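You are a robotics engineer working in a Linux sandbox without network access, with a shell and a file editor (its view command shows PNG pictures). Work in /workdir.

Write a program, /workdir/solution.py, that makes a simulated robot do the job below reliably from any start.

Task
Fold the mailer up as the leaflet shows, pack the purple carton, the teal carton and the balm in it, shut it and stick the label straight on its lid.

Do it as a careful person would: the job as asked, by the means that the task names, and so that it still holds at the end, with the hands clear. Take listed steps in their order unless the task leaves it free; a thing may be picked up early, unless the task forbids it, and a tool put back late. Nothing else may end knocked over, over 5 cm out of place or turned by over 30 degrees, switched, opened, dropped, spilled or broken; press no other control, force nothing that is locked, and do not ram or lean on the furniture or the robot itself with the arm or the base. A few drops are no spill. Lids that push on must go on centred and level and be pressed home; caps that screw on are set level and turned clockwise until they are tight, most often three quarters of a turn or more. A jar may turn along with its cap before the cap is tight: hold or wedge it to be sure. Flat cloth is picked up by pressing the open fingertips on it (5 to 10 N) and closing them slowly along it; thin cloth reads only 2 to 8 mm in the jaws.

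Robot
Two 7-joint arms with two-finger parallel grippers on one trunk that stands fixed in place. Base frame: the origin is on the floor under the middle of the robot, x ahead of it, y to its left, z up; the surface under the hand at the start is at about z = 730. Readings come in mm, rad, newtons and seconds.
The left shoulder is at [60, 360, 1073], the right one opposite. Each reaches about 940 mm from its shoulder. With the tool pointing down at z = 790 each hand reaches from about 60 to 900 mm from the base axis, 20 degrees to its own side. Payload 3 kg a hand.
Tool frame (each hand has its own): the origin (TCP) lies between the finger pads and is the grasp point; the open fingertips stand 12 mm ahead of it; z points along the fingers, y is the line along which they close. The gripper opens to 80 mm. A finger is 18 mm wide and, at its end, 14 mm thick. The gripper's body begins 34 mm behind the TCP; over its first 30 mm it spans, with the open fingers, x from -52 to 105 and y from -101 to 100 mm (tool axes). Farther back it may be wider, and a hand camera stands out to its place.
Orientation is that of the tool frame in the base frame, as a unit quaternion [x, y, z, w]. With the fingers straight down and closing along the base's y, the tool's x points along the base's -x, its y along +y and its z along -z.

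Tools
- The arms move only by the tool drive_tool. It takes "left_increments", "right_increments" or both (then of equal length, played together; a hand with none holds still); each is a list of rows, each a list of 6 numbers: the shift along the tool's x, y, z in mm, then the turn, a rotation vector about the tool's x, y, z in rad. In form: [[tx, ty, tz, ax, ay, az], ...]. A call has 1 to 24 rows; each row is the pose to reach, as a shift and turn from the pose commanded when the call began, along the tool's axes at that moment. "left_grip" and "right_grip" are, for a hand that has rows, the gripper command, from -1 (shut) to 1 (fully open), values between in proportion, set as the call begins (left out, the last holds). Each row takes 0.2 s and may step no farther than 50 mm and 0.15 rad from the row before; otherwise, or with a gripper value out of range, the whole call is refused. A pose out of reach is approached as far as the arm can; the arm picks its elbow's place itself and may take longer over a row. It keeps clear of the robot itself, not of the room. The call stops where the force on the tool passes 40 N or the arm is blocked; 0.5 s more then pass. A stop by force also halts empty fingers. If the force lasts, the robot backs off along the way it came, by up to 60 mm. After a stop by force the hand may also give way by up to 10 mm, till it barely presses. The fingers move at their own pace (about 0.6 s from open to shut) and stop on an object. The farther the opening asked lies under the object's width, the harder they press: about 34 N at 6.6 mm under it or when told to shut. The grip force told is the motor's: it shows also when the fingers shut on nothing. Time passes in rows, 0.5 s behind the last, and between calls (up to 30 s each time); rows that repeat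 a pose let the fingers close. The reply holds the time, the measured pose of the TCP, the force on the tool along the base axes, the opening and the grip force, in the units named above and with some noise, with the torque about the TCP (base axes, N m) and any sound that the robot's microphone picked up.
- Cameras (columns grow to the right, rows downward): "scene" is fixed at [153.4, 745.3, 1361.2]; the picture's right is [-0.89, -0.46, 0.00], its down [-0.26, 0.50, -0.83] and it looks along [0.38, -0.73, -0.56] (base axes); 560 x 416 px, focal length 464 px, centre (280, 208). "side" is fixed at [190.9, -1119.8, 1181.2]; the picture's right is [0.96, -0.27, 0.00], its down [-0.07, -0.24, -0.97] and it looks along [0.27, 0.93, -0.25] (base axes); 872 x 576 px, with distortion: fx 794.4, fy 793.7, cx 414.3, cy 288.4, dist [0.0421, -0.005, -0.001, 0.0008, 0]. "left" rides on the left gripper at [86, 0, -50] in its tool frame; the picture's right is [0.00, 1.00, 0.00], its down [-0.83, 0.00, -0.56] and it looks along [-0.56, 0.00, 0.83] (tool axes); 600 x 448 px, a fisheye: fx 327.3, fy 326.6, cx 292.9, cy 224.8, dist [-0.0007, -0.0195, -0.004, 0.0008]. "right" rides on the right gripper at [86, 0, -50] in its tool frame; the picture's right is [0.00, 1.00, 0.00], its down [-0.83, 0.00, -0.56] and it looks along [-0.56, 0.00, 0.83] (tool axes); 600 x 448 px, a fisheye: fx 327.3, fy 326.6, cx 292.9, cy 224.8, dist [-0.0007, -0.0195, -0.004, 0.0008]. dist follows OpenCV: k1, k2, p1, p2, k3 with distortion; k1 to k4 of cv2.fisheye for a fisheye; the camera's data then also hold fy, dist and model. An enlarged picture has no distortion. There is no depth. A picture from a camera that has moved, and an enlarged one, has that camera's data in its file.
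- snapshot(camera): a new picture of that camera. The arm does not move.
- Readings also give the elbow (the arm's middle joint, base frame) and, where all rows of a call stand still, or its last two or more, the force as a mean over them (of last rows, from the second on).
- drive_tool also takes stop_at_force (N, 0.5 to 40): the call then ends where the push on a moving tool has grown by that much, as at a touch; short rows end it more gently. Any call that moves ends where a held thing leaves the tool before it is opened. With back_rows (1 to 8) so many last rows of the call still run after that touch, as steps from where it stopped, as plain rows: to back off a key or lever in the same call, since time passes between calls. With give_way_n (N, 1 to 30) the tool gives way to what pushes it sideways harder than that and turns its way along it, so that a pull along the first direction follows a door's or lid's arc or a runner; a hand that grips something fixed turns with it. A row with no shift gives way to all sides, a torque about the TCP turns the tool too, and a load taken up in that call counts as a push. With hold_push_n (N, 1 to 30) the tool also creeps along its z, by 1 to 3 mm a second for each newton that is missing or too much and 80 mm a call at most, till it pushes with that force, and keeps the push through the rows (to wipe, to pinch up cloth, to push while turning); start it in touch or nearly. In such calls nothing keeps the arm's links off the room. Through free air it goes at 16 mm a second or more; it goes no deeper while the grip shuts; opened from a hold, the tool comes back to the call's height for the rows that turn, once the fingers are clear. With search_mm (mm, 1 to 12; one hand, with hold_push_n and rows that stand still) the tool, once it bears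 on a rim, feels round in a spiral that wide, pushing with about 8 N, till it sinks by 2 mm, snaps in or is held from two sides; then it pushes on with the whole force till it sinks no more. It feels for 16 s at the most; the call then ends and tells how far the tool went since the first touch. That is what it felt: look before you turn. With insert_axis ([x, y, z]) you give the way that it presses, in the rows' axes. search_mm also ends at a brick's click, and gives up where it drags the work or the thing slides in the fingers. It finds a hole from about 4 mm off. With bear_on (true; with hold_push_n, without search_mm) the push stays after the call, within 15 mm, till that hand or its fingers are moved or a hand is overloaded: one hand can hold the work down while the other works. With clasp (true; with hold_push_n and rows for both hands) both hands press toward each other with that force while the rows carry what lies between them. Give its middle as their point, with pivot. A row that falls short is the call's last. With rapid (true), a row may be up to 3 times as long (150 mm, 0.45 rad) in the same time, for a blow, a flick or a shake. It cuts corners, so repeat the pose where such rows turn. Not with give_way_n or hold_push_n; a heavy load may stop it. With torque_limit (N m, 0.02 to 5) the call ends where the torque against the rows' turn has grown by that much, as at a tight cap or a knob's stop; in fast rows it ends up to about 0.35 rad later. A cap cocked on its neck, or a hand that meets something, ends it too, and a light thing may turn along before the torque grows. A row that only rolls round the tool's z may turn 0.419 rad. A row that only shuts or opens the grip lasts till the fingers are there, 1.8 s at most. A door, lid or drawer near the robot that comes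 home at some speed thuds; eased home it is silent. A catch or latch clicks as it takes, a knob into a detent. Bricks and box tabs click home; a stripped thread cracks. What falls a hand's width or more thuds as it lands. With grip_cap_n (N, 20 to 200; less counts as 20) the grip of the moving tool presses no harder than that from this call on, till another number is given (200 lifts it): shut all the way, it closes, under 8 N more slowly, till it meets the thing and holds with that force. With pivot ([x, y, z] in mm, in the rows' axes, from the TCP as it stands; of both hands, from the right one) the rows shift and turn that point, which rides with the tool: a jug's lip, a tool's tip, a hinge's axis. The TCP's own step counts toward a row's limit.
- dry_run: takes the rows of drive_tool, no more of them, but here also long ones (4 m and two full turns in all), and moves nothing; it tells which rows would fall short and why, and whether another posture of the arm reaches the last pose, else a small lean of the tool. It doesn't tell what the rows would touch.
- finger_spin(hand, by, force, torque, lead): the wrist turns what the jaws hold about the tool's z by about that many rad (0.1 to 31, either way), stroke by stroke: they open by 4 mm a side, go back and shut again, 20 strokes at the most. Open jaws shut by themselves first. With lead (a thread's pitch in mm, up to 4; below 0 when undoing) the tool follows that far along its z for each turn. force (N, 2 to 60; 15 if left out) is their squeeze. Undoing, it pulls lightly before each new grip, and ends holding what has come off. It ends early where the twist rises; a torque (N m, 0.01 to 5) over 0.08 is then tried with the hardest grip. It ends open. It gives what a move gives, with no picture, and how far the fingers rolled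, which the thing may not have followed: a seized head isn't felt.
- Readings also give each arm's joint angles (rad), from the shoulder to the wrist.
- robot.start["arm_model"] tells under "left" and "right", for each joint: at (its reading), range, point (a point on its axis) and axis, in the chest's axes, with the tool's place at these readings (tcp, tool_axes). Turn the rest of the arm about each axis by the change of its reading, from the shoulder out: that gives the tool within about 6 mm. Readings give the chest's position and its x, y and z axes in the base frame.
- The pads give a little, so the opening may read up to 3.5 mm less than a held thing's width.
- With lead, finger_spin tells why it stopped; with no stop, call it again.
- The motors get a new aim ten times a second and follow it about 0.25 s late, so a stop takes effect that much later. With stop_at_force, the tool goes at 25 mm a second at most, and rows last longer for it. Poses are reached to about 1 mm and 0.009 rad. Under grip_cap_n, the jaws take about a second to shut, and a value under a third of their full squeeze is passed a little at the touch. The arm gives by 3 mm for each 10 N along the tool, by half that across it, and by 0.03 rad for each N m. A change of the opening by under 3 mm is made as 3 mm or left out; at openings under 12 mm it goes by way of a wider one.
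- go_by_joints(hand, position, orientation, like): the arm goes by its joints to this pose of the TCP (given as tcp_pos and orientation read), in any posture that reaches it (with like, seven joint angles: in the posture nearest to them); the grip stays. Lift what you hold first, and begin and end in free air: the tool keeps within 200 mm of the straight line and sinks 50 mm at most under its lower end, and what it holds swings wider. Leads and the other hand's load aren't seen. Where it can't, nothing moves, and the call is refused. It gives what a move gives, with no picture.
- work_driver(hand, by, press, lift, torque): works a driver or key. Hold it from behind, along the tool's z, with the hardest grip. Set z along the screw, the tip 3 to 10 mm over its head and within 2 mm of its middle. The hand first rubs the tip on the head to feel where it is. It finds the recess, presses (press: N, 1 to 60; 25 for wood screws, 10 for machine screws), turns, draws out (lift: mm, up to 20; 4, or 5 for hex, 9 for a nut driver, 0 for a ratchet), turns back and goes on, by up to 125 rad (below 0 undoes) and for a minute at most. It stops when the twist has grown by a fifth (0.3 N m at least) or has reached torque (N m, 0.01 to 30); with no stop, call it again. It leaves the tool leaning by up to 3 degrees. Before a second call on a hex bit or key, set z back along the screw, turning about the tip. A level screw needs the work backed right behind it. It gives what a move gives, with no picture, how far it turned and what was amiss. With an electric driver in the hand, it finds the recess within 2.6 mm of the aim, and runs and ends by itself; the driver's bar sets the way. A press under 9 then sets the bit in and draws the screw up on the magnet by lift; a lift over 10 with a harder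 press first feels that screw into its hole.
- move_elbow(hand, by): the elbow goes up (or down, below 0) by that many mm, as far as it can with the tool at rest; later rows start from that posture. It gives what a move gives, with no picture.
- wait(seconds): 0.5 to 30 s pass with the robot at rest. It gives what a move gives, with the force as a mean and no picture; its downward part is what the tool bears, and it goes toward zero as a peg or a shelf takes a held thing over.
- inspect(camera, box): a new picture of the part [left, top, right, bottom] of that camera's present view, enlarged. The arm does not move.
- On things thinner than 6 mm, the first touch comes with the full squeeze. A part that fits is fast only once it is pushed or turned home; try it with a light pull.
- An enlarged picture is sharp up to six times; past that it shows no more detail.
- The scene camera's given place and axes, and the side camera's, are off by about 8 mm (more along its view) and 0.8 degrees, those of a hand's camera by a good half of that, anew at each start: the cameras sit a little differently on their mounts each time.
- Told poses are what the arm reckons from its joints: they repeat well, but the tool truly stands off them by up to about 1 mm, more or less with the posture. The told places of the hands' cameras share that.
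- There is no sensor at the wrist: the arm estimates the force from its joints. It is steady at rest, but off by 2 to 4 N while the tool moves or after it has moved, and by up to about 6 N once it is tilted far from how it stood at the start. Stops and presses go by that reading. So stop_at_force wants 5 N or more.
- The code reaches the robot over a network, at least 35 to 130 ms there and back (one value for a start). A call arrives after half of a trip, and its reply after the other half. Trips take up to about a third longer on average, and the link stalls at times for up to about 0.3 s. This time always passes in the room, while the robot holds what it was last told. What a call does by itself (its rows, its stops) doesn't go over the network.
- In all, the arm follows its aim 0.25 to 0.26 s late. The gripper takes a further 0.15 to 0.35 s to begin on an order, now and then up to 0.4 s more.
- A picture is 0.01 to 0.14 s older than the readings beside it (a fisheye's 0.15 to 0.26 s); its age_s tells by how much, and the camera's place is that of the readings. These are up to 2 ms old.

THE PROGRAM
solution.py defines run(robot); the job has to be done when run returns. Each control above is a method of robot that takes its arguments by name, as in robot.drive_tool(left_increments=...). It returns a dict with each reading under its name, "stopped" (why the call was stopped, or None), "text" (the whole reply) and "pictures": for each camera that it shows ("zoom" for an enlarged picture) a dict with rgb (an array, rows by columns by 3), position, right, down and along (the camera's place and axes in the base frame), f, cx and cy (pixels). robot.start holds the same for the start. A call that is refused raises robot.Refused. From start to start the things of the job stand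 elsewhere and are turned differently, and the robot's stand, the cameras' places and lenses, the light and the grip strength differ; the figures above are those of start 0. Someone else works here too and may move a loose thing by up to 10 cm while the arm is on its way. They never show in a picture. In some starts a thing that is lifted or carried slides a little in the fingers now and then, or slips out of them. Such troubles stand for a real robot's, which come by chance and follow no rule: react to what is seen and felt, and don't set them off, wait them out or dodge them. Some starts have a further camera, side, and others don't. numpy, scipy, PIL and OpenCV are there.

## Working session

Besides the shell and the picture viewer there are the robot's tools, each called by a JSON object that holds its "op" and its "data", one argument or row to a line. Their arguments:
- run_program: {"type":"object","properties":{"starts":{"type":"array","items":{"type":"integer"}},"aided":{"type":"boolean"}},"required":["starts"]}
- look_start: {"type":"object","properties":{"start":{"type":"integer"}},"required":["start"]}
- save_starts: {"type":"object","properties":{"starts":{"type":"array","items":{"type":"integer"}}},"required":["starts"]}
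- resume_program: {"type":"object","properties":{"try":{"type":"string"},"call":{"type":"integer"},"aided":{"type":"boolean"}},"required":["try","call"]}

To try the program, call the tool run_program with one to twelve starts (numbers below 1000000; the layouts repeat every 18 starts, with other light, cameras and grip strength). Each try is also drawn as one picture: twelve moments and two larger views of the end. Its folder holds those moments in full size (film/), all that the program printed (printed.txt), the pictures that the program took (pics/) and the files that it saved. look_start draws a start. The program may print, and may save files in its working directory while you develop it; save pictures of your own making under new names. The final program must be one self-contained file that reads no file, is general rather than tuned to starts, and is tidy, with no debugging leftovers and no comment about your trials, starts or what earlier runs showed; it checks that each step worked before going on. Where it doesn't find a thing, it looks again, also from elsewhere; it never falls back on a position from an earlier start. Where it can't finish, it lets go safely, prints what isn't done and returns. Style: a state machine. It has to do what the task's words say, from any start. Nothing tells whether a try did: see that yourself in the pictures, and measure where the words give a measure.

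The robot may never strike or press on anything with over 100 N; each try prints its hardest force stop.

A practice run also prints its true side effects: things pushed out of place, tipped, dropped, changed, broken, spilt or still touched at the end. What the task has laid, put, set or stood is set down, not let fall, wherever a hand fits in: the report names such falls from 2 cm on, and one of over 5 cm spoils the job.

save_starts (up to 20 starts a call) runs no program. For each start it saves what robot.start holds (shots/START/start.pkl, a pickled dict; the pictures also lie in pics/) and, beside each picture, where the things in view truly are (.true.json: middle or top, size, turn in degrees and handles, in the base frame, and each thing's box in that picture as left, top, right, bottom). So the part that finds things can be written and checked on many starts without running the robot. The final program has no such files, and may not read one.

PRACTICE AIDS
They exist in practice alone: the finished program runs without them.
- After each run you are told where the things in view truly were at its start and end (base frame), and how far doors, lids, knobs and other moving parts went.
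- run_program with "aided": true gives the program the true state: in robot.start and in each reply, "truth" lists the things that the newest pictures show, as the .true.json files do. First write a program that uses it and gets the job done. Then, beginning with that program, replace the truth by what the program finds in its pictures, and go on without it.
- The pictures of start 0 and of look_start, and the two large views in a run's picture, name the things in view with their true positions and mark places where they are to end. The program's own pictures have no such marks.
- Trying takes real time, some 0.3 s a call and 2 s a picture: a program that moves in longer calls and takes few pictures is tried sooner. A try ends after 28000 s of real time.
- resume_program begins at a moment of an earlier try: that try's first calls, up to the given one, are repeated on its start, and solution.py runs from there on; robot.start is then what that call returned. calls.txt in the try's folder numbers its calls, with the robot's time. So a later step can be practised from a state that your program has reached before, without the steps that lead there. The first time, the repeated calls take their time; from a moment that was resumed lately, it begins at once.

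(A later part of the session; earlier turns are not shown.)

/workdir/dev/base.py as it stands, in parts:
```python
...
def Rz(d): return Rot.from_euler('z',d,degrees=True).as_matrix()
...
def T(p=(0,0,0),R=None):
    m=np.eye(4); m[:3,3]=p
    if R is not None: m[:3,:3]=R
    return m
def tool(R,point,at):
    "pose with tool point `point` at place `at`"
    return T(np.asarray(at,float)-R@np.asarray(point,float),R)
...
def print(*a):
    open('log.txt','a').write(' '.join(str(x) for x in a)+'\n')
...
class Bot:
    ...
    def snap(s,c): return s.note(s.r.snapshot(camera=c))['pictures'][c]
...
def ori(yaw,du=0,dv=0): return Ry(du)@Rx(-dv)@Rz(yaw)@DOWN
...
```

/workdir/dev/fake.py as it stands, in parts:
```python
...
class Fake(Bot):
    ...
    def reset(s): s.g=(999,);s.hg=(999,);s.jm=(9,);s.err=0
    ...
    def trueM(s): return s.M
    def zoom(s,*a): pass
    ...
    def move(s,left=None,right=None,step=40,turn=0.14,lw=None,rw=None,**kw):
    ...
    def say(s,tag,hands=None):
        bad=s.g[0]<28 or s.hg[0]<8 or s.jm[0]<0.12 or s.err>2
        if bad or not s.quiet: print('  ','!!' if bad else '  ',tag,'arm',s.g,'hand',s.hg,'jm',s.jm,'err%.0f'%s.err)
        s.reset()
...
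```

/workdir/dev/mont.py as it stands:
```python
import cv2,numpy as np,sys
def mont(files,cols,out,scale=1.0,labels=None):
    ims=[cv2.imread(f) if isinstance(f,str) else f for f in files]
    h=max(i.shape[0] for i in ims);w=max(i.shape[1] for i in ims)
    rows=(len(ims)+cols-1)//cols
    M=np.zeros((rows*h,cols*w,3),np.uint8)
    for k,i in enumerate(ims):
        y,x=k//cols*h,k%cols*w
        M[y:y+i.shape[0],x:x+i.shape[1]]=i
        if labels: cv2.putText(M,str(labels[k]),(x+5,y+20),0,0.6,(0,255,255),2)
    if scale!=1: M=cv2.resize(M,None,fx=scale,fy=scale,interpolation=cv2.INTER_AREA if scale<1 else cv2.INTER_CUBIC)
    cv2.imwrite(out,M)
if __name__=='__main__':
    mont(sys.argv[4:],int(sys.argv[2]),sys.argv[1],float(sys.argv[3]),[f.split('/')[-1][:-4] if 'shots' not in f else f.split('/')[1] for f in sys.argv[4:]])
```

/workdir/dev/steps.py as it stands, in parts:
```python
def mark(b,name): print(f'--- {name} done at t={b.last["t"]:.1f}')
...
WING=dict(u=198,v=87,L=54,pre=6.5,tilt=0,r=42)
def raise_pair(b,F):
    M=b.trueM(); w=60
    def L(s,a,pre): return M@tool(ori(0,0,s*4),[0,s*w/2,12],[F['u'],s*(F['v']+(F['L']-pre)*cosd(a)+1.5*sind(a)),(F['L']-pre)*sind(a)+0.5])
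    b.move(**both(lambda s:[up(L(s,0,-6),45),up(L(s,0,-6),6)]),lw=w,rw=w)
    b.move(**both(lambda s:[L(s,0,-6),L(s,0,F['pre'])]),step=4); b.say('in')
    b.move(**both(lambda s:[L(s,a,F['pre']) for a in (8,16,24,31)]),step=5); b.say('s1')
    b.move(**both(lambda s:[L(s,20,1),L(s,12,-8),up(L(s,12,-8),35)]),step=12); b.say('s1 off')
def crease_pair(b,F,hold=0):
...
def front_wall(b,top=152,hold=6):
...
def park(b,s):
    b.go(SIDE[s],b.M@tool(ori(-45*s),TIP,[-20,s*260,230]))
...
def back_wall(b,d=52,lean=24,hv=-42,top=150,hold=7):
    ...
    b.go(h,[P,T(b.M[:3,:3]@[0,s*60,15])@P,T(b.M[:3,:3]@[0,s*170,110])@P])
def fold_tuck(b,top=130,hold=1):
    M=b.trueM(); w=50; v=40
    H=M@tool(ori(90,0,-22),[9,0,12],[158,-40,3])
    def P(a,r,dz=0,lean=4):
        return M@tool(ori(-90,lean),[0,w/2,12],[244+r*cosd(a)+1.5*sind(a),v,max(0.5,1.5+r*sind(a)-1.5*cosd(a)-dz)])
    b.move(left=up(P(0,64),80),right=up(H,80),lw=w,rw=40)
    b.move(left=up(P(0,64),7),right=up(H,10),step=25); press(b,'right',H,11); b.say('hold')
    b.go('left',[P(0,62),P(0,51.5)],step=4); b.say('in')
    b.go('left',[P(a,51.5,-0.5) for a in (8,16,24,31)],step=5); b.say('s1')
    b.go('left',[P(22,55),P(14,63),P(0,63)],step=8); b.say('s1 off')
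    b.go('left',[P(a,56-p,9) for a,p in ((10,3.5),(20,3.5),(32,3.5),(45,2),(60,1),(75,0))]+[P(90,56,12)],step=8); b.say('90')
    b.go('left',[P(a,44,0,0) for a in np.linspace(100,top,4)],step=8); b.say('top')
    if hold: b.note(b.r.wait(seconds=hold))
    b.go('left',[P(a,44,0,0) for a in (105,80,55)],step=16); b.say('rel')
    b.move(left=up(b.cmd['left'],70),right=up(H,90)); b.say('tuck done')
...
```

```bash
cd /workdir && cat dev/mk.sh dev/last.sh dev/fake.py dev/arm.py; cat /tmp/t.py
```

```text
#!/bin/bash
# mk.sh: solution.py = helpers + steps + stdin (body of go(b))
cat dev/base.py dev/clear.py dev/steps.py > solution.py
echo "def go(b):" >> solution.py
cat - >> solution.py
cat >> solution.py <<'F'
def run(robot):
    b=Bot(robot)
    try: go(b)
    except RuntimeError as e: print('ABORT',e)
F
#!/bin/bash
# last.sh [cols] [scale]: print the newest run's log and make a montage of its pictures
R=$(ls -d runs/* | tail -1); echo $R; cat $R/printed.txt $R/log.txt
F=$(ls $R/pics/*.png | grep -v '/000_' | grep -E "${3:-zoom}")
[ -n "$F" ] && python3 dev/mont.py v/a.png ${1:-3} ${2:-0.7} $F
exec(open('/workdir/dev/off.py').read())
class _R:
    def wait(s,**k): return {}
class Fake(Bot):
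    def __init__(s,M,quiet=False):
        s.M=M; s.r=_R(); s.last={'t':0}; s.w={'left':80,'right':80}; s.A={'left':AL,'right':AR}; s.quiet=quiet
        for A in (AL,AR): A.q=A.q0.copy()
        s.cmd={h:s.A[h].fk(s.A[h].q) for h in HANDS}; s.reset()
    def reset(s): s.g=(999,);s.hg=(999,);s.jm=(9,);s.err=0
    def note(s,r): return r
    def trueM(s): return s.M
    def zoom(s,*a): pass
    def pose(s,h): return s.cmd[h]
    def move(s,left=None,right=None,step=40,turn=0.14,lw=None,rw=None,**kw):
        paths={h:([p] if isinstance(p,np.ndarray) else list(p)) for h,p in zip(HANDS,(left,right)) if p is not None}
        n=max(len(p) for p in paths.values())
        for p in paths.values(): p+= [p[-1]]*(n-len(p))
        if lw is not None: s.w['left']=lw
        if rw is not None: s.w['right']=rw
        for k in range(n):
            m=1; prev=dict(s.cmd)
            for h in paths:
                d,a=apart(prev[h],paths[h][k]); m=max(m,math.ceil(d/45),math.ceil(a/.25))
            for j in range(1,m+1):
                for h in paths:
                    s.cmd[h]=between(prev[h],paths[h][k],j/m); s.err=max(s.err,s.A[h].ik(s.cmd[h],7)); mm,jj=s.A[h].margin(); s.jm=min(s.jm,(round(float(mm),2),h[0]+str(jj)))
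                d,kk=gap(AL,AR); s.g=min(s.g,(round(d),kk))
                if j==m or j%2==0:
                    d,kk=hands_gap(s.cmd['left'],s.w['left'],s.cmd['right'],s.w['right']); s.hg=min(s.hg,(round(d),kk))
        return s.last
    def say(s,tag,hands=None):
        bad=s.g[0]<28 or s.hg[0]<8 or s.jm[0]<0.12 or s.err>2
        if bad or not s.quiet: print('  ','!!' if bad else '  ',tag,'arm',s.g,'hand',s.hg,'jm',s.jm,'err%.0f'%s.err)
        s.reset()
exec(open('/workdir/dev/steps.py').read())
def mark(b,n): pass
LAY=((225,65),(285,220),(350,15),(360,150))
"offline arm model: FK, incremental IK, sphere clearances"
import pickle,numpy as np
from scipy.spatial.transform import Rotation as Rot
_d=pickle.load(open('/workdir/shots/0/start.pkl','rb')); AM=_d['arm_model']; CH=np.array([0,0,1073.])
class Arm:
    def __init__(s,h):
        m=AM[h]; s.q0=np.array(m['at']); s.p=np.array(m['point'])+CH; s.a=np.array(m['axis']); s.a/=np.linalg.norm(s.a,axis=1)[:,None]
        s.rng=np.array(m['range']); s.T0=np.eye(4); s.T0[:3,3]=np.array(m['tcp'])+CH; s.T0[:3,:3]=Rot.from_matrix(np.array(m['tool_axes']).T).as_matrix()
        sg=1 if h=="left" else -1; W=s.p[4]; a5,a6,a7=sg*s.a[4],s.a[5],sg*s.a[6]; J=s.p[6]+a7*107; E=s.p[3]; a4=s.a[3]
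        S=[(5,W-a6*k,55) for k in(40,72)]+[(5,W-a6*92+a5*k,35) for k in(60,120)]+[(5,W+a5*k,60) for k in(180,240,300)]
        S+=[(6,W,52),(6,(W+J)/2,48)]+[(6,J+a7*k,44) for k in(36,0,-40)]+[(7,J+a7*k,44) for k in(-70,-90)]
        S+=[(4,E+a4*k,62) for k in(-50,50)]
        s.S=S; s.q=s.q0.copy(); s.rest=np.array([0,-0.15,0,2.3,0,1.0,0])
    def frames(s,q):
        F=[np.eye(4)]
        for i in range(7):
            R=Rot.from_rotvec(s.a[i]*(q[i]-s.q0[i])).as_matrix(); G=np.eye(4); G[:3,:3]=R; G[:3,3]=s.p[i]-R@s.p[i]; F.append(F[-1]@G)
        return F
    def fk(s,q): return s.frames(q)[7]@s.T0
    def spheres(s,q=None):
        F=s.frames(s.q if q is None else q)
        return np.array([F[l][:3,:3]@p+F[l][:3,3] for l,p,r in s.S]),np.array([r for l,p,r in s.S],float)
    def ik(s,P,it=12,k=0.15):
        q=s.q.copy()
        for n in range(it):
            F=s.frames(q); X=F[7]@s.T0
            e=np.r_[(P[:3,3]-X[:3,3])/1000,Rot.from_matrix(P[:3,:3]@X[:3,:3].T).as_rotvec()]
            Jm=np.zeros((6,7))
            for i in range(7):
                a=F[i][:3,:3]@s.a[i]; p=F[i][:3,:3]@s.p[i]+F[i][:3,3]; Jm[:3,i]=np.cross(a,X[:3,3]-p)/1000; Jm[3:,i]=a
            Ji=Jm.T@np.linalg.inv(Jm@Jm.T+1e-5*np.eye(6))
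            w=np.array([1,1,1,1,1,1,.0])
            dq=Ji@e+(k if n<it-3 else 0)*(np.eye(7)-Ji@Jm)@(w*(s.rest-q))
            q=np.clip(q+dq*min(1,0.3/max(abs(dq).max(),1e-9)),s.rng[:,0],s.rng[:,1])
        s.q=q; X=s.fk(q)
        return np.linalg.norm(X[:3,3]-P[:3,3])+200*Rot.from_matrix(P[:3,:3]@X[:3,:3].T).magnitude()
    def margin(s):
        m=np.minimum(s.q-s.rng[:,0],s.rng[:,1]-s.q); return m.min(),int(m.argmin())+1
def gap(A,B,qa=None,qb=None):
    pa,ra=A.spheres(qa); pb,rb=B.spheres(qb)
    D=np.linalg.norm(pa[:,None]-pb,axis=2)-ra[:,None]-rb; i,j=np.unravel_index(D.argmin(),D.shape)
    return D.min(),(A.S[i][0],B.S[j][0])
if __name__=='__main__':
    import json; np.set_printoptions(precision=2,suppress=True,linewidth=200)
    L,R=Arm('left'),Arm('right')
    for o in json.load(open('/workdir/runs/032_start0/joints.json')):
        e=np.linalg.norm(L.fk(o['L'])[:3,3]-np.array(o['PL'])[:3,3])
        for _ in range(4): L.ik(np.array(o['PL'])); R.ik(np.array(o['PR']))
        print(o['tag'],'%.1f'%e,gap(L,R,o['L'],o['R']),'ik',gap(L,R),L.q-o['L'],R.q-o['R'])
exec(open('/workdir/dev/fake.py').read())
def fine(b,*a): b.say(a[0])
for c in ((449,162),(480,60),(480,250),(430,50)):
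    print(c); b=Fake(T([*c,730],Rz(0)),True)
    b.move(left=T([480,330,1040],ori(0)),right=T([500,-250,1000],ori(0))); b.reset()
    shut_lid(b)
for c in ((449,162),(335,65),(335,250),(380,15),(390,160),(430,70)):
    print('tuck',c); b=Fake(T([*c,730],Rz(0)),True)
    b.move(left=b.M@T([0,130,100],ori(-90)),right=b.M@T([0,-130,100],ori(90))); b.reset()
    fold_tuck(b)
```

```bash
cd /workdir && cat dev/clear.py dev/off.py dev/cam.py dev/mont.py; cat solution.py | tail -30; ls runs | tail -5; cat runs/056_start0/calls.txt | tail -8
```

```text
# ---- practice only: clearance checks
def _panels():
    P={'base':(None,None,None,[(-61.5,-98.3),(61.5,-98.3),(61.5,98.3),(-61.5,98.3)])}
    rect=lambda a,b,c,d:[(a,c),(b,c),(b,d),(a,d)]
    P['front wall']=('base',(-61.5,0),(0,1),rect(-124,-61.5,-95,95))
    P['back wall']=('base',(61.5,0),(0,-1),rect(61.5,124,-95,95))
    P['lid']=('back wall',(124,0),(0,-1),rect(124,244,-87,87))
    P['tuck flap']=('lid',(244,0),(0,-1),[(244,-83),(285,-83),(300,-68),(300,68),(285,83),(244,83)])
    for s,n in((1,'left'),(-1,'right')):
        m=lambda pts:[(u,s*v) for u,v in pts]
        for k,w in((-1,'front'),(1,'back')):
            P[f'{n} {w} ear']=(w+' wall',(0,s*95),(s,0),m([(k*64,95),(k*121,95),(k*119,130),(k*106,152),(k*64,152)]))
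        P[n+' lid wing']=('lid',(0,s*87),(s,0),m([(127,87),(238,87),(219,141),(178,141),(146,120)]))
        P[n+' outer wall']=('base',(0,s*98.4),(s,0),m(rect(-63,63,98.4,161)))
        P[n+' wall top']=(n+' outer wall',(0,s*161),(s,0),m(rect(-60,60,161,168)))
        P[n+' inner wall']=(n+' wall top',(0,s*168),(s,0),m([(-60,168),(60,168),(56.5,229.5),(-56.5,229.5)]))
    return P
_P=_panels()
def _frames(ang):
    F={}
    for n,(par,pt,ax,_) in _P.items():
        if par is None: F[n]=np.eye(4); continue
        R=Rot.from_rotvec(np.radians(ang.get(n,0))*np.array([*ax,0.])).as_matrix()
        F[n]=F[par]@tool(R,[*pt,1.5],[*pt,1.5])
    return F
def _fill(poly,step=5):
    poly=np.array(poly,np.float32); lo,hi=poly.min(0),poly.max(0)
    pts=[(x,y) for x in np.arange(lo[0],hi[0],step*2) for y in np.arange(lo[1],hi[1],step*2) if cv2.pointPolygonTest(poly,(float(x),float(y)),False)>=0]
    for a,c in zip(poly,np.roll(poly,-1,0)):
        pts+=list(np.linspace(a,c,int(np.linalg.norm(a-c)/3)+2))
    return np.c_[np.array(pts),np.full(len(pts),1.5),np.ones(len(pts))]
_PP={n:_fill(p[3]) for n,p in _P.items()}
def _boxes(w):
    B={'body':[(-21,21,-98,98,-46,-34),(-31,31,-102,102,-85,-46),(-31,31,-70,70,-100,-85)],'box':[(-52,-30,-20,20,-78,-42)],
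       'cam':[(78,105,-16,16,-74,-46),(30,80,-10,10,-85,-58)],'wrist':[(-44,44,-30,30,-270,-100),(-30,30,-44,44,-270,-100)]}
    B['finger']=[(-10.5,10.5,*sorted((s*w/2,s*(w/2+y))),z0,z1) for s in(1,-1) for y,z0,z1 in((18,-14,-5.5),(25,-34,-14))]
    B['tip']=[(-9,9,*sorted((s*w/2,s*(w/2+13.2))),-5.5,12) for s in(1,-1)]
    return {k:np.array(v,float) for k,v in B.items()}
def _sd(pts,bx):
    c=(bx[:,0::2]+bx[:,1::2])/2; e=(bx[:,1::2]-bx[:,0::2])/2
    q=np.abs(pts[:,None,:3]-c)-e
    return (np.linalg.norm(np.maximum(q,0),axis=2)+np.minimum(q.max(2),0)).min()
def _edges(bx):
    o=[]
    for b in bx:
        for i in range(3):
            t=np.linspace(b[2*i],b[2*i+1],int((b[2*i+1]-b[2*i])/7)+2); j,k=(i+1)%3,(i+2)%3
            for a in b[2*j:2*j+2]:
                for c in b[2*k:2*k+2]:
                    p=np.ones((len(t),4)); p[:,i]=t; p[:,j]=a; p[:,k]=c; o.append(p)
    return np.vstack(o)
def hands_gap(A,wa,B,wb):
    if np.linalg.norm(A[:3,3]-B[:3,3])>480: return 999,''
    best=(999,'')
    for X,wx,Y,wy,f in((A,wa,B,wb,0),(B,wb,A,wa,1)):
        by=_boxes(wy); al=np.vstack(list(by.values()))
        for n,bx in _boxes(wx).items():
            p=_edges(bx)@(inv(Y)@X).T; d=_sd(p,al)
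            if d<best[0]: m=min(by,key=lambda k:_sd(p,by[k])); best=(d,f'{m}/{n}' if f else f'{n}/{m}')
    return best
def card_gaps(H,w,ang,limit=4):
    F=_frames(ang); o=[]
    for part,bx in _boxes(w).items():
        if part=='tip': continue
        z=(_edges(bx)@H.T)[:,2].min()
        if z<limit: o.append(f'{part}/table {z:.0f}')
        for n in _P:
            d=_sd(_PP[n]@(inv(H)@F[n]).T,bx)-1.5
            if d<limit: o.append(f'{part}/{n} {d:.0f}')
    return o
def _check(s):
    ang={n[7:]:t['now'] for n,t in s.tr.items() if 'now' in t and n.startswith('mailer ')}
    t=s.tr['mailer']; I=inv(T([t['centre'][0],t['centre'][1],730],Rz(t['yaw']+90)))
    o=[h[0].upper()+':'+x for h in HANDS if s.pose(h)[2,3]<1020 for x in card_gaps(I@s.pose(h),s.width(h),ang)]
    d,n=hands_gap(s.pose('left'),s.width('left'),s.pose('right'),s.width('right'))
    if d<15: o.append(f'HANDS {n} {d:.0f}')
    return ' !'+', '.join(o) if o else ''
Bot.check=_check
import sys; sys.path.insert(0,'/workdir/dev')
from arm import Arm,gap
exec(open('/workdir/dev/base.py').read().replace('def print','def _p'))
exec(open('/workdir/dev/clear.py').read())
AL,AR=Arm('left'),Arm('right')
def solve(A,P,fresh):
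    if fresh:
        A.q=A.q0.copy(); X=A.fk(A.q)
        for t in np.linspace(0,1,6)[1:]: A.ik(between(X,P,t),6)
    return A.ik(P,8)
def ev(pairs,wl=40,wr=40,hands=True):
    "pairs: list of (PL,PR); returns min arm gap, min hand gap, min joint margin, max err"
    g=hg=(999,);jm=(9,);err=0
    for i,(PL,PR) in enumerate(pairs):
        for n,A,P in(('L',AL,PL),('R',AR,PR)):
            err=max(err,solve(A,P,i==0)); m,j=A.margin(); jm=min(jm,(round(float(m),2),n+str(j),i))
        d,k=gap(AL,AR); g=min(g,(round(d),k,i))
        if hands: d,k=hands_gap(PL,wl,PR,wr); hg=min(hg,(round(d),k,i))
    return f'arm{g} hand{hg} jm{jm} err{err:.0f}'
import numpy as np, cv2, json
def load(path):
    p=json.load(open(path[:-4]+'.json')); p['rgb']=cv2.imread(path)[:,:,::-1].copy(); return p
def project(pic,P):
    P=np.asarray(P,float)-np.asarray(pic['position'])
    x,y,z=P@np.asarray(pic['right']),P@np.asarray(pic['down']),P@np.asarray(pic['along'])
    f=pic['f'];fy=pic.get('fy',f);m=pic.get('model')
    if m=='fisheye':
        r=np.hypot(x,y)+1e-9; t=np.arctan2(r,z); k=pic['dist']
        td=t*(1+k[0]*t**2+k[1]*t**4+k[2]*t**6+k[3]*t**8)
        td=np.where(t>1.35,9,td)
        a,b=x/r*td,y/r*td
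    else:
        z=np.maximum(z,1e-3)
        a,b=x/z,y/z
        if m:
            k1,k2,p1,p2,k3=pic['dist']; r2=a*a+b*b; s=1+k1*r2+k2*r2*r2+k3*r2**3
            a,b=a*s+2*p1*a*b+p2*(r2+2*a*a),b*s+p1*(r2+2*b*b)+2*p2*a*b
    return np.stack([f*a+pic['cx'],fy*b+pic['cy']],-1)
def rect(pic,o,ex,ey,w,h,res):
    j,i=np.meshgrid(np.arange(int(w/res)),np.arange(int(h/res)))
    P=np.asarray(o)+(j*res)[...,None]*np.asarray(ex)+(i*res)[...,None]*np.asarray(ey)
    uv=project(pic,P).astype(np.float32)
    return cv2.remap(pic['rgb'],uv[...,0],uv[...,1],cv2.INTER_CUBIC)
import cv2,numpy as np,sys
def mont(files,cols,out,scale=1.0,labels=None):
    ims=[cv2.imread(f) if isinstance(f,str) else f for f in files]
    h=max(i.shape[0] for i in ims);w=max(i.shape[1] for i in ims)
    rows=(len(ims)+cols-1)//cols
    M=np.zeros((rows*h,cols*w,3),np.uint8)
    for k,i in enumerate(ims):
        y,x=k//cols*h,k%cols*w
        M[y:y+i.shape[0],x:x+i.shape[1]]=i
        if labels: cv2.putText(M,str(labels[k]),(x+5,y+20),0,0.6,(0,255,255),2)
    if scale!=1: M=cv2.resize(M,None,fx=scale,fy=scale,interpolation=cv2.INTER_AREA if scale<1 else cv2.INTER_CUBIC)
    cv2.imwrite(out,M)
if __name__=='__main__':
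    mont(sys.argv[4:],int(sys.argv[2]),sys.argv[1],float(sys.argv[3]),[f.split('/')[-1][:-4] if 'shots' not in f else f.split('/')[1] for f in sys.argv[4:]])
    seat(b,s)
def seat(b,s):
    h=SIDE[s]; P=lambda z,a=0:b.M@tool(ori(0,a,0),TIP,[0,s*94.7,z]); side=SIDE[s]
    b.go(h,[P(24),P(24),P(25),P(26)],0); fine(b,'shut',h,side)
    for i in range(5):
        if b.width(h)<10.5: break
        b.go(h,[P(26,4),P(26,-4),P(26,0)],turn=0.05); fine(b,'rock',h,side)
    b.go(h,[P(24)]*2,grip_cap_n=20)
    for i in range(3):
        Z=b.cmd[h]
        b.go(h,[Z]*6+[Z@about((0,1,0),TIP,a) for a in (2,4,2,0,-2,-4,-2,0)],hold_push_n=22); b.cmd[h]=b.pose(h); heard='click' in b.last['text']; fine(b,'seated',h,side)
        if heard: break
    b.go(h,P(22),step=5,grip_cap_n=200); b.setw(h,26); b.go(h,P(100)); fine(b,'off',h,side)
def odd(b):
    print('   odd:',[k for k in b.last if k not in KNOWN and k not in('stopped','text','truth','pictures')],[round(b.last[h+'_gripper_force']) for h in HANDS])
def fine(b,tag,h,side='right'):
    b.snap('side' if side=='right' else 'scene'); I=inv(b.M)
    g=lambda n:b.tr.get('mailer '+n,{}).get('now') if 'mailer '+n in b.fresh else None
    print(f"[{b.last['t']:.1f}] {tag}: out {g(side+' outer wall')} top {g(side+' wall top')} in {g(side+' inner wall')} F {g('front wall')} B {g('back wall')} |",(I@b.pose(h))[:3,3],'d',I[:3,:3]@(b.cmd[h][:3,3]-b.pose(h)[:3,3]),'F',I[:3,:3]@b.force(h),'w',b.width(h),b.last[h+'_gripper_force'],[l for l in b.last['text'].split('\n') if l.split(':')[0] not in KNOWN and 'ruth' not in l and 'mean' not in l][:4])
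def step_aside(b,s,w=30,rise=40):
    h=SIDE[s]; b.setw(h,w); P=b.cmd[h]@T([0,0,-rise])
    b.go(h,[P,T(b.M[:3,:3]@[0,s*60,15])@P,T(b.M[:3,:3]@[0,s*170,110])@P])
def go(b):
    b.snap('scene'); b.M=T([449.5,162.5,730],Rz(1))
    seat(b,1); mark(b,'roll2')
    b.go('left',T([450,330,1040],ori(0)),80)
def run(robot):
    b=Bot(robot)
    try: go(b)
    except RuntimeError as e: print('ABORT',e)
052_start0
053_start0
054_start0
055_start0
056_start0
217 366.3 s drive_tool
218 369.9 s drive_tool
219 370.0 s snapshot
220 371.2 s drive_tool
221 372.9 s drive_tool
222 373.9 s drive_tool
223 374.0 s snapshot
224 375.9 s drive_tool
```

View /workdir/start0/pics/000_scene.png

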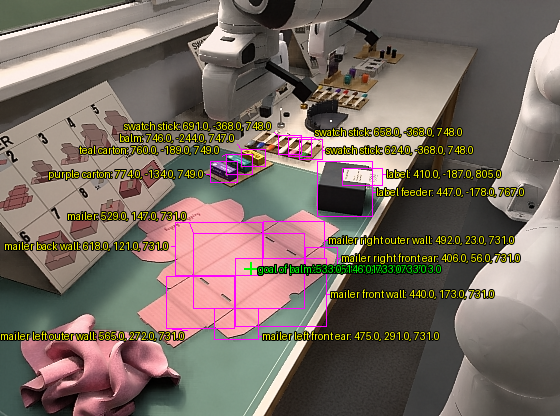

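View /workdir/start0/pics/000_left.png

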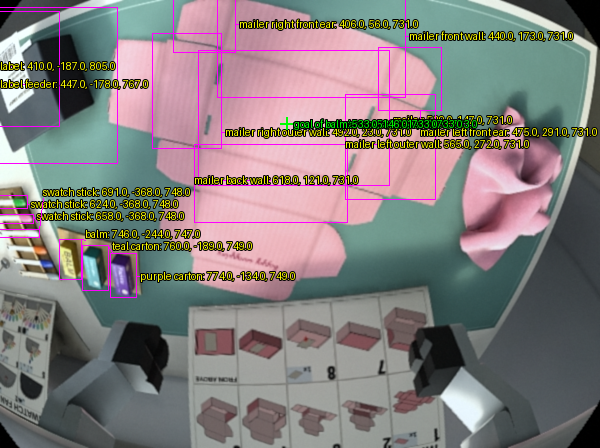

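```bash
cd /workdir && python3 - <<'E'
import re
s=open('dev/steps.py').read()
s=s.replace("def fold_tuck(b,top=130,hold=1):\n    M=b.trueM(); w=50; v=40\n    H=M@tool(ori(90,0,-22),[9,0,12],[158,-40,3])","def fold_tuck(b,top=130,hold=1,v=50,hv=-58,hl=-22,hu=158):\n    M=b.trueM(); w=50\n    H=M@tool(ori(90,0,hl),[9,0,12],[hu,hv,3])")
open('dev/steps.py','w').write(s)
E
cat > /tmp/t.py <<'E'
exec(open('/workdir/dev/fake.py').read())
def fine(b,*a): b.say(a[0])
for kw in (dict(),dict(v=55,hv=-65,hl=-24)):
  for c in ((449,162),(335,65),(335,250),(380,15),(390,160),(430,70)):
    print('tuck',c,kw); b=Fake(T([*c,730],Rz(0)),True)
    b.move(left=b.M@T([0,130,100],ori(-90)),right=b.M@T([0,-130,100],ori(90))); b.reset()
    fold_tuck(b,**kw)
E
time python3 /tmp/t.py; cat runs/027_start0/calls.txt | head -12
```

```text
tuck (449, 162) {}
tuck (335, 65) {}
tuck (335, 250) {}
   !! hold arm (27, (5, 6)) hand (41, 'box/body') jm (0.06, 'l4') err0
   !! tuck done arm (26, (5, 6)) hand (41, 'box/body') jm (0.72, 'l4') err0
tuck (380, 15) {}
tuck (390, 160) {}
tuck (430, 70) {}
tuck (449, 162) {'v': 55, 'hv': -65, 'hl': -24}
tuck (335, 65) {'v': 55, 'hv': -65, 'hl': -24}
tuck (335, 250) {'v': 55, 'hv': -65, 'hl': -24}
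   !! hold arm (43, (5, 6)) hand (56, 'box/body') jm (0.06, 'l4') err0
tuck (380, 15) {'v': 55, 'hv': -65, 'hl': -24}
tuck (390, 160) {'v': 55, 'hv': -65, 'hl': -24}
tuck (430, 70) {'v': 55, 'hv': -65, 'hl': -24}
1 3.4 s drive_tool
2 4.8 s drive_tool
3 6.1 s drive_tool
4 10.1 s drive_tool
5 11.3 s drive_tool
6 12.1 s drive_tool
7 13.2 s drive_tool
8 14.6 s drive_tool
9 16.0 s drive_tool
10 17.3 s drive_tool
11 21.2 s drive_tool
12 23.0 s drive_tool
real	0m4.646s
user	0m4.681s
sys	0m0.080s
```

```bash
cd /workdir && dev/mk.sh <<'E'
    b.snap('scene'); b.trueM(); b.say('start')
    fold_tuck(b,v=55,hv=-62,hl=-23); mark(b,'tuck'); b.zoom('side',[200,0,20],300)
    front_wall(b); mark(b,'front'); b.zoom('side',[100,0,20],500); b.say('x')
    raise_pair(b,WING); crease_pair(b,WING,2); mark(b,'wings'); b.zoom('side',[100,0,20],500); b.say('x')
    back_wall(b); park(b,1); park(b,-1); mark(b,'back'); b.zoom('side',[100,0,20],500); b.say('x')
E
```

```text
(no output)
```

{"op": "resume_program", "data": {
  "try": "027_start0",
  "call": 10,
  "aided": true
}}

```text
start 0: the program ran to its end; ended at 131 s after 61 calls; force stops 2, the hardest at 40 N; side effects: none; picture: runs/057_start0/film.png
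truly, at the start (base frame, mm): mailer middle [529.0, 147.0, 731.0], turned -106.0 degrees; purple carton middle [774.0, -134.0, 749.0], turned -12.0 degrees; mailer inside top [533.0, 146.0, 733.0], turned -106.0 degrees; teal carton middle [760.0, -189.0, 749.0], turned -15.0 degrees; balm middle [746.0, -244.0, 747.0], turned -18.0 degrees; label middle [410.0, -187.0, 805.0], turned -76.0 degrees; label feeder middle [447.0, -178.0, 767.0], turned -76.0 degrees; swatch stick middle [624.0, -368.0, 748.0], turned 89.0 degrees; swatch stick middle [658.0, -368.0, 748.0], turned 90.0 degrees; mailer front wall middle [440.0, 173.0, 731.0], turned to 0.0 degrees (shut 90.0, open 0.0); swatch stick middle [691.0, -368.0, 748.0], turned 91.0 degrees; mailer back wall middle [618.0, 121.0, 731.0], turned to -0.0 degrees (shut 90.0, open 0.0); mailer left outer wall middle [565.0, 272.0, 731.0], turned to 0.0 degrees (shut 90.0, open 0.0); mailer right outer wall middle [492.0, 23.0, 731.0], turned to 0.0 degrees (shut 90.0, open 0.0); mailer left front ear middle [475.0, 291.0, 731.0], turned to -0.0 degrees (shut 90.0, open 0.0); mailer right front ear middle [406.0, 56.0, 731.0], turned to -0.0 degrees (shut 90.0, open 0.0)
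truly, at the end (base frame, mm): mailer middle [389.0, 161.0, 733.0], turned -87.0 degrees; purple carton middle [774.0, -134.0, 749.0], turned -12.0 degrees; mailer inside top [394.0, 161.0, 735.0], turned -87.0 degrees; teal carton middle [760.0, -189.0, 749.0], turned -15.0 degrees; balm middle [746.0, -244.0, 747.0], turned -18.0 degrees; label middle [410.0, -187.0, 805.0], turned -76.0 degrees; label feeder middle [447.0, -178.0, 767.0], turned -76.0 degrees; mailer left inner wall middle [379.0, 360.0, 734.0], turned to -0.0 degrees (shut 90.0, open 0.0); mailer right inner wall middle [400.0, -38.0, 734.0], turned to -0.0 degrees (shut 90.0, open 0.0); mailer left wall top middle [381.0, 326.0, 734.0], turned to 0.0 degrees (shut 90.0, open 0.0); mailer right wall top middle [398.0, -3.0, 734.0], turned to 0.0 degrees (shut 90.0, open 0.0); mailer left front ear middle [315.0, 279.0, 765.0], turned to -11.1 degrees (shut 90.0, open 0.0); mailer right front ear middle [328.0, 36.0, 765.0], turned to -11.0 degrees (shut 90.0, open 0.0); mailer left outer wall middle [383.0, 291.0, 733.0], turned to 0.4 degrees (shut 90.0, open 0.0); mailer right outer wall middle [396.0, 31.0, 733.0], turned to 0.4 degrees (shut 90.0, open 0.0); mailer left back ear middle [474.0, 288.0, 738.0], turned to 0.0 degrees (shut 90.0, open 0.0)
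truly, parts that move: mailer front wall turns from 90 (shut) to 0 (open) degrees: 0 at the start, 0 to 146.1 on the way, 85.3 at the end; mailer back wall turns from 90 (shut) to 0 (open) degrees: -0 at the start, -0 to 47.2 on the way, 15 at the end; mailer left outer wall turns from 90 (shut) to 0 (open) degrees: 0 at the start, 0 to 0.9 on the way, 0.4 at the end; mailer right outer wall turns from 90 (shut) to 0 (open) degrees: 0 at the start, 0 to 5.1 on the way, 0.4 at the end; mailer left front ear turns from 90 (shut) to 0 (open) degrees: -0 at the start, -11.1 to -0 on the way, -11.1 at the end; mailer right front ear turns from 90 (shut) to 0 (open) degrees: -0 at the start, -26.8 to -0 on the way, -11 at the end; mailer left wall top turns from 90 (shut) to 0 (open) degrees: 0 at the start, 0 to 0.1 on the way, 0 at the end; mailer right wall top turns from 90 (shut) to 0 (open) degrees: 0 at the start, 0 to 0.1 on the way, 0 at the end
```

```bash
cd /workdir && dev/last.sh 2 0.8
```

```text
runs/057_start0
[17] start:  | M 0,0,2 -90.0 t0 | L [ -4 133 112] d[0.0 0.0 0.0] F[-1  1  1] w40 | R [   0 -127  113] d[0.0 0.0 0.0] F[0 0 1] w40
[25] hold:  | M 0,1,2 -90.0 t0 | L [284  55  22] d[-0.0 -0.1 -0.4] F[0 1 1] w50 | R [158 -58  18] d[-2.7 -2.8 -11.3] F[-3 -1 20] w40
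[26] in:  | M -1,-1,2 -90.0 t0 | L [274  56  16] d[-2.8 -1.1 -1.7] F[7 3 0] w51 | R [158 -58  18] d[-2.3 -2.9 -11.2] F[-4 -1 22] w40
[29] s1:  | M -1,-1,2 -89.0 t0 | L [266  54  42] d[-0.8 0.7 -0.7] F[0 1 0] w50 | R [158 -58  18] d[-2.2 -2.9 -11.2] F[-3  0 22] w40
[30] s1 off:  | M -1,-1,2 -89.0 t0 | L [283  55  15] d[-0.4 -0.1 -0.7] F[-1  0  1] w50 | R [158 -58  18] d[-2.2 -2.9 -11.2] F[-3 -1 22] w40
[34] 90:  | M -2,-2,2 -89.0 t0 | L [222  56  59] d[-1.0 -0.5 0.5] F[1 0 0] w50 | R [158 -57  18] d[-2.0 -3.2 -11.0] F[-4 -1 22] w40
[36] top:  | M -2,-2,2 -89.0 t0 | L [193  55  48] d[-1.0 -0.3 0.3] F[-1  1  1] w50 | R [158 -57  18] d[-2.0 -3.2 -11.0] F[-4 -1 22] w40
[39] rel:  | M -2,-2,2 -89.0 t0 | L [246  55  48] d[-0.3 -0.1 0.4] F[1 0 1] w50 | R [158 -57  18] d[-2.0 -3.1 -11.0] F[-5 -1 23] w40
[41] tuck done:  | M -2,-3,2 -89.0 t0 | L [246  55 118] d[-0.4 -0.4 1.0] F[0 2 2] w50 | R [158 -57 107] d[0.4 -1.0 0.6] F[ 0  1 -1] w40
--- tuck done at t=40.8
[48] hold:  | M 0,1,1 -89.0 t0 | L [92 51 18] d[-2.5 1.1 -7.6] F[ 4 -2 19] w79 | R [-106  -44   30] d[0.3 0.5 0.0] F[0 0 1] w56
[49] in:  | M 0,1,1 -89.0 t0 | L [92 51 18] d[-2.5 1.1 -7.6] F[ 4 -2 20] w79 | R [-98 -44  11] d[3.1 0.6 -0.5] F[-9 -2  5] w57
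[50] a=10: FW=6 | M 0,1,2 -89.0 t0 | L [92 51 18] d[-2.6 0.8 -7.6] F[ 5 -2 20] w79 | R [-97 -44  19] d[2.7 1.1 1.7] F[-8 -3 -1] w57
[52] a=30: BW=5 FW=12 | M 1,-0,6 -88.0 t5 | L [92 51 19] d[-3.1 0.7 -8.5] F[ 5  0 20] w79 | R [-93 -46  39] d[3.9 2.3 1.8] F[-9 -5 -2] w57
[54] a=60: FW=54 | M 2,1,2 -88.0 t1 | L [93 52 18] d[-3.8 -0.1 -7.9] F[ 6  1 18] w79 | R [-69 -44  64] d[1.5 1.0 1.4] F[-4 -4 -1] w57
[56] a=100: FW=94 | M 2,1,1 -88.0 t0 | L [93 52 18] d[-3.7 -0.2 -7.8] F[ 5  1 18] w79 | R [-31 -44  67] d[1.4 -0.8 0.0] F[-5  1  3] w56 !R:finger/front wall 4
[58] a=130: FW=126 | M 2,1,1 -88.0 t0 | L [93 52 18] d[-3.7 -0.2 -7.8] F[ 5  2 18] w79 | R [ -9 -44  56] d[0.6 -0.8 -1.1] F[-3  1  4] w56
[59] a=152: FW=142 RFE=-14 | M 2,1,1 -88.0 t0 | L [93 52 18] d[-3.6 -0.2 -7.8] F[ 5  1 18] w79 | R [  0 -44  48] d[3.2 -1.2 -5.9] F[-8 -4 14] w57 !L:body/front wall 4
[67] rel: FW=85 RFE=-11 | M 2,1,1 -88.0 t0 | L [93 52 18] d[-3.6 -0.2 -7.7] F[ 5  1 17] w79 | R [-60 -44  76] d[-0.4 0.4 0.1] F[ 0 -1 -1] w56
[68] up: FW=85 LFE=-11 RFE=-11 | M 1,1,2 -87.0 t0 | L [ 92  51 119] d[-0.0 0.1 -0.1] F[-2  3 -1] w80 | R [-59 -43 155] d[-1.4 0.2 0.5] F[ 0 -1  0] w56
--- front done at t=68.2
[68] x: FW=85 LFE=-11 RFE=-11 | M 1,1,2 -87.0 t0 | L [ 92  51 119] d[-0.0 0.1 -0.1] F[-2  3 -1] w80 | R [-59 -43 155] d[-1.4 0.2 0.5] F[ 0 -1  0] w56
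[74] in:  | M 0,1,2 -87.0 t0 | L [198 110  15] d[-0.2 -5.0 -0.5] F[ 0 12  3] w62 | R [ 200 -110   15] d[-1.8 4.7 -0.2] F[ -1 -10   5] w62
[76] s1: LLW=28 RLW=26 | M 0,1,2 -87.0 t0 | L [198 105  40] d[-0.5 -5.4 -1.4] F[ 1 12  3] w62 | R [ 200 -104   39] d[-1.7 4.7 -0.1] F[ -1 -14   4] w62 !HANDS body/body 10
[77] s1 off: LLW=10 RLW=9 | M -2,2,2 -87.0 t0 | L [198 119  62] d[0.1 -0.0 0.5] F[0 0 1] w60 | R [ 198 -118   62] d[-0.1 -0.8 0.2] F[-1  0  0] w60
[82] ready: LLW=10 RLW=9 | M -2,2,2 -87.0 t0 | L [198 156  13] d[-0.2 0.2 -0.3] F[1 0 0] w0 | R [ 199 -155   13] d[-0.8 -0.6 -0.3] F[-1 -1  0] w0
[85] 90: LLW=90 RLW=90 | M -2,1,2 -87.0 t0 | L [198  98  56] d[-0.1 -0.2 0.0] F[0 3 1] w0 | R [198 -97  55] d[-0.3 -0.8 1.0] F[-1 -2  2] w0 !L:finger/left lid wing 4, R:finger/right lid wing 3
  TEXT stopped in row 8 (right hand): the force on the tool passed its limit at 40 N (the readings are from after the stop); the commanded pose is now the measured one
[87] 170: LLW=168 RLW=170 | M -2,1,2 -87.0 t0 | L [198  58  22] d[0.0 0.0 0.0] F[-1  2  2] w0 | R [199 -57  22] d[0.0 0.0 0.0] F[ 0 -3  2] w0
[90] held: LLW=168 RLW=170 | M -2,1,2 -87.0 t0 | L [198  58  22] d[-0.0 -0.1 0.0] F[-1  2  2] w0 | R [199 -57  22] d[0.2 -0.1 0.0] F[ 0 -3  2] w0
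[91] rel: LLW=95 RLW=96 | M -3,2,2 -87.0 t0 | L [198 104  54] d[-0.0 -0.1 0.5] F[0 1 1] w0 | R [ 198 -104   54] d[0.3 0.0 0.7] F[0 0 0] w0
--- wings done at t=92.0
[92] x: LLW=95 RLW=96 | M -3,2,2 -87.0 t0 | L [198 105  95] d[0.1 -0.4 0.3] F[ 1 -1  0] w0 | R [ 198 -104   95] d[0.5 -0.6 0.3] F[ 1 -1  1] w0
[100] hold: FW=85 LLW=95 RFE=-11 | M 0,0,1 -87.0 t0 | L [181  87 112] d[0.2 0.1 0.2] F[ 2  0 -1] w40 | R [-20 -42  16] d[-1.2 -2.1 -10.3] F[ 3 -1 19] w80
  TEXT stopped in row 1 (right hand): the force on the tool passed its limit at 40 N (the readings are from after the stop); the commanded pose is now the measured one
[103] wing: FW=85 LLW=90 RFE=-11 | M 0,0,1 -87.0 t0 | L [180  86  32] d[0.0 0.0 0.0] F[ 1  0 -1] w3 | R [-20 -42  16] d[0.0 0.0 0.0] F[ 1 -1  0] w80 !L:body/left lid wing -2, L:finger/left lid wing -1
[104] a=24: BW=3 FW=85 LLW=90 L=-8 RFE=-11 | M -1,1,8 -87.0 t6 | L [177  88  57] d[-1.6 -1.1 0.4] F[ 6  3 -4] w3 | R [-20 -41  20] d[0.5 -0.8 -3.4] F[-2 -2  8] w80 !L:finger/left lid wing 3
[106] a=50: BW=13 FW=85 LLW=91 L=-14 RFE=-11 ROW=2 | M -3,1,11 -86.0 t8 | L [165  91  82] d[-6.0 -3.9 -1.9] F[13  7 -2] w3 | R [-22 -41  22] d[2.0 -1.3 -5.4] F[-7 -4 14] w80
[109] a=100: BW=47 FW=84 LLW=90 L=-41 RFE=-11 | M -37,-4,4 -85.0 t2 | L [111  89  94] d[-3.5 -2.2 -0.7] F[ 8  4 -1] w3 | R [-22 -41  19] d[1.8 -1.0 -2.4] F[-6 -2  6] w79 !L:finger/left lid wing -1, R:cam/front wall -2
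[111] a=140: BW=34 FW=110 LLW=90 L=-26 RFE=-11 RLW=96 | M -80,-9,1 -83.0 t0 | L [77 89 77] d[-6.6 -1.8 -4.8] F[15  5  6] w3 | R [-23 -41  17] d[3.7 -0.8 -0.8] F[-11  -3   5] w79 !L:body/left lid wing -4, L:finger/left lid wing -1, R:cam/front wall -7
[112] a=150: BW=26 FW=112 LLW=92 L=-17 RFE=-11 RLW=96 | M -85,-12,2 -81.0 t0 | L [73 90 69] d[-8.8 -3.3 -5.8] F[18  7  6] w4 | R [-25 -41  18] d[5.3 -0.6 -1.3] F[-14  -5   7] w79 !L:body/left lid wing -4, L:finger/left lid wing -2, R:cam/front wall -6
[119] held: BW=26 FW=112 LLW=92 L=-16 RFE=-11 RLW=96 | M -85,-12,2 -81.0 t0 | L [73 90 69] d[-8.7 -3.2 -5.6] F[17  7  6] w4 | R [-25 -41  18] d[5.3 -0.6 -1.2] F[-15  -5   7] w79 !L:body/left lid wing -4, L:finger/left lid wing -2, R:cam/front wall -6
[122] back: BW=30 FW=101 LLW=85 L=-23 RFE=-11 ROW=5 | M -55,5,11 -88.0 t5 | L [112  85  90] d[6.1 1.6 4.8] F[ -9  -4 -10] w3 | R [-13 -39  24] d[-6.3 -2.7 -8.0] F[10  2 13] w80 !L:finger/left lid wing -3, R:cam/front wall -4
[126] off: BW=15 FW=85 LLW=87 L=-18 RFE=-11 RLW=96 | M -56,2,3 -87.0 t2 | L [133  87 171] d[-0.6 -0.1 0.2] F[ 1 -1  0] w30 | R [-20 -43 126] d[0.5 0.5 0.3] F[ 0 -1 -1] w80
--- back done at t=130.8
[131] x: LFE=-11 RFE=-11 | M -56,2,3 -87.0 t2 | L [-19 261 242] d[-0.7 -0.9 0.4] F[0 1 2] w30 | R [ -21 -259  242] d[0.5 -0.6 -0.1] F[ 1 -2 -1] w80
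```

```bash
cd /workdir && sed -n 48,62p runs/057_start0/calls.txt; ls runs/057_start0 runs/057_start0/film; grep -h -i "hand)" runs/0*/log.txt | sort | uniq -c | sort -rn | head
```

```text
48 87.0 s drive_tool
49 89.6 s wait
50 91.1 s drive_tool
51 92.0 s drive_tool
52 92.1 s inspect
53 95.5 s drive_tool
54 97.3 s drive_tool
55 98.0 s drive_tool
56 99.8 s drive_tool
57 101.6 s drive_tool
58 102.8 s drive_tool
59 104.5 s drive_tool
60 106.3 s drive_tool
61 108.7 s drive_tool
62 110.7 s drive_tool
runs/057_start0:
calls.txt
film
film.png
log.txt
pics
printed.txt
solution.py

runs/057_start0/film:
00_0s.png
01_11s.png
02_17s.png
03_29s.png
04_41s.png
05_52s.png
06_65s.png
07_77s.png
08_91s.png
09_103s.png
10_119s.png
11_131s.png
     11   TEXT stopped in row 5 (right hand): the force on the tool passed its limit at 40 N (the readings are from after the stop); the commanded pose is now the measured one
     10   TEXT stopped in row 4 (right hand): the force on the tool passed its limit at 40 N (the readings are from after the stop); the commanded pose is now the measured one
      6   TEXT stopped in row 8 (right hand): the force on the tool passed its limit at 40 N (the readings are from after the stop); the commanded pose is now the measured one
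      5   TEXT stopped in row 6 (right hand): the force on the tool passed its limit at 40 N (the readings are from after the stop); the commanded pose is now the measured one
      5   TEXT stopped in row 2 (right hand): the force on the tool passed its limit at 40 N (the readings are from after the stop); the commanded pose is now the measured one
      2   TEXT stopped in row 1 (right hand): the force on the tool passed its limit at 40 N (the readings are from after the stop); the commanded pose is now the measured one
      1 [366.2] seated: out 89.8 top 75.8 in 94.0 F 88.3 B 87.3 | [2.6 95.1 35.6] d [0.0 0.0 0.0] F [0.9 1.8 2.1] w 16.9 12.7 ['stops so far: 1, the hardest at 40 N', 'stopped in row 8 (left hand): the force on the tool passed its limit at 40 N (the readings are from after the stop); the commanded pose is now the measured one']
      1   stopped: stopped in row 3 (right hand): the force on the tool passed its limit at 40 N (the readings are from after the stop); the commanded pose is now the measured one
      1   stopped: stopped in row 1 (left hand): the force on the tool passed its limit at 73 N (the readings are from after the stop); the commanded pose is now the measured one
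      1   TEXT stopped in row 9 (right hand): the force on the tool passed its limit at 40 N (the readings are from after the stop); the commanded pose is now the measured one
```

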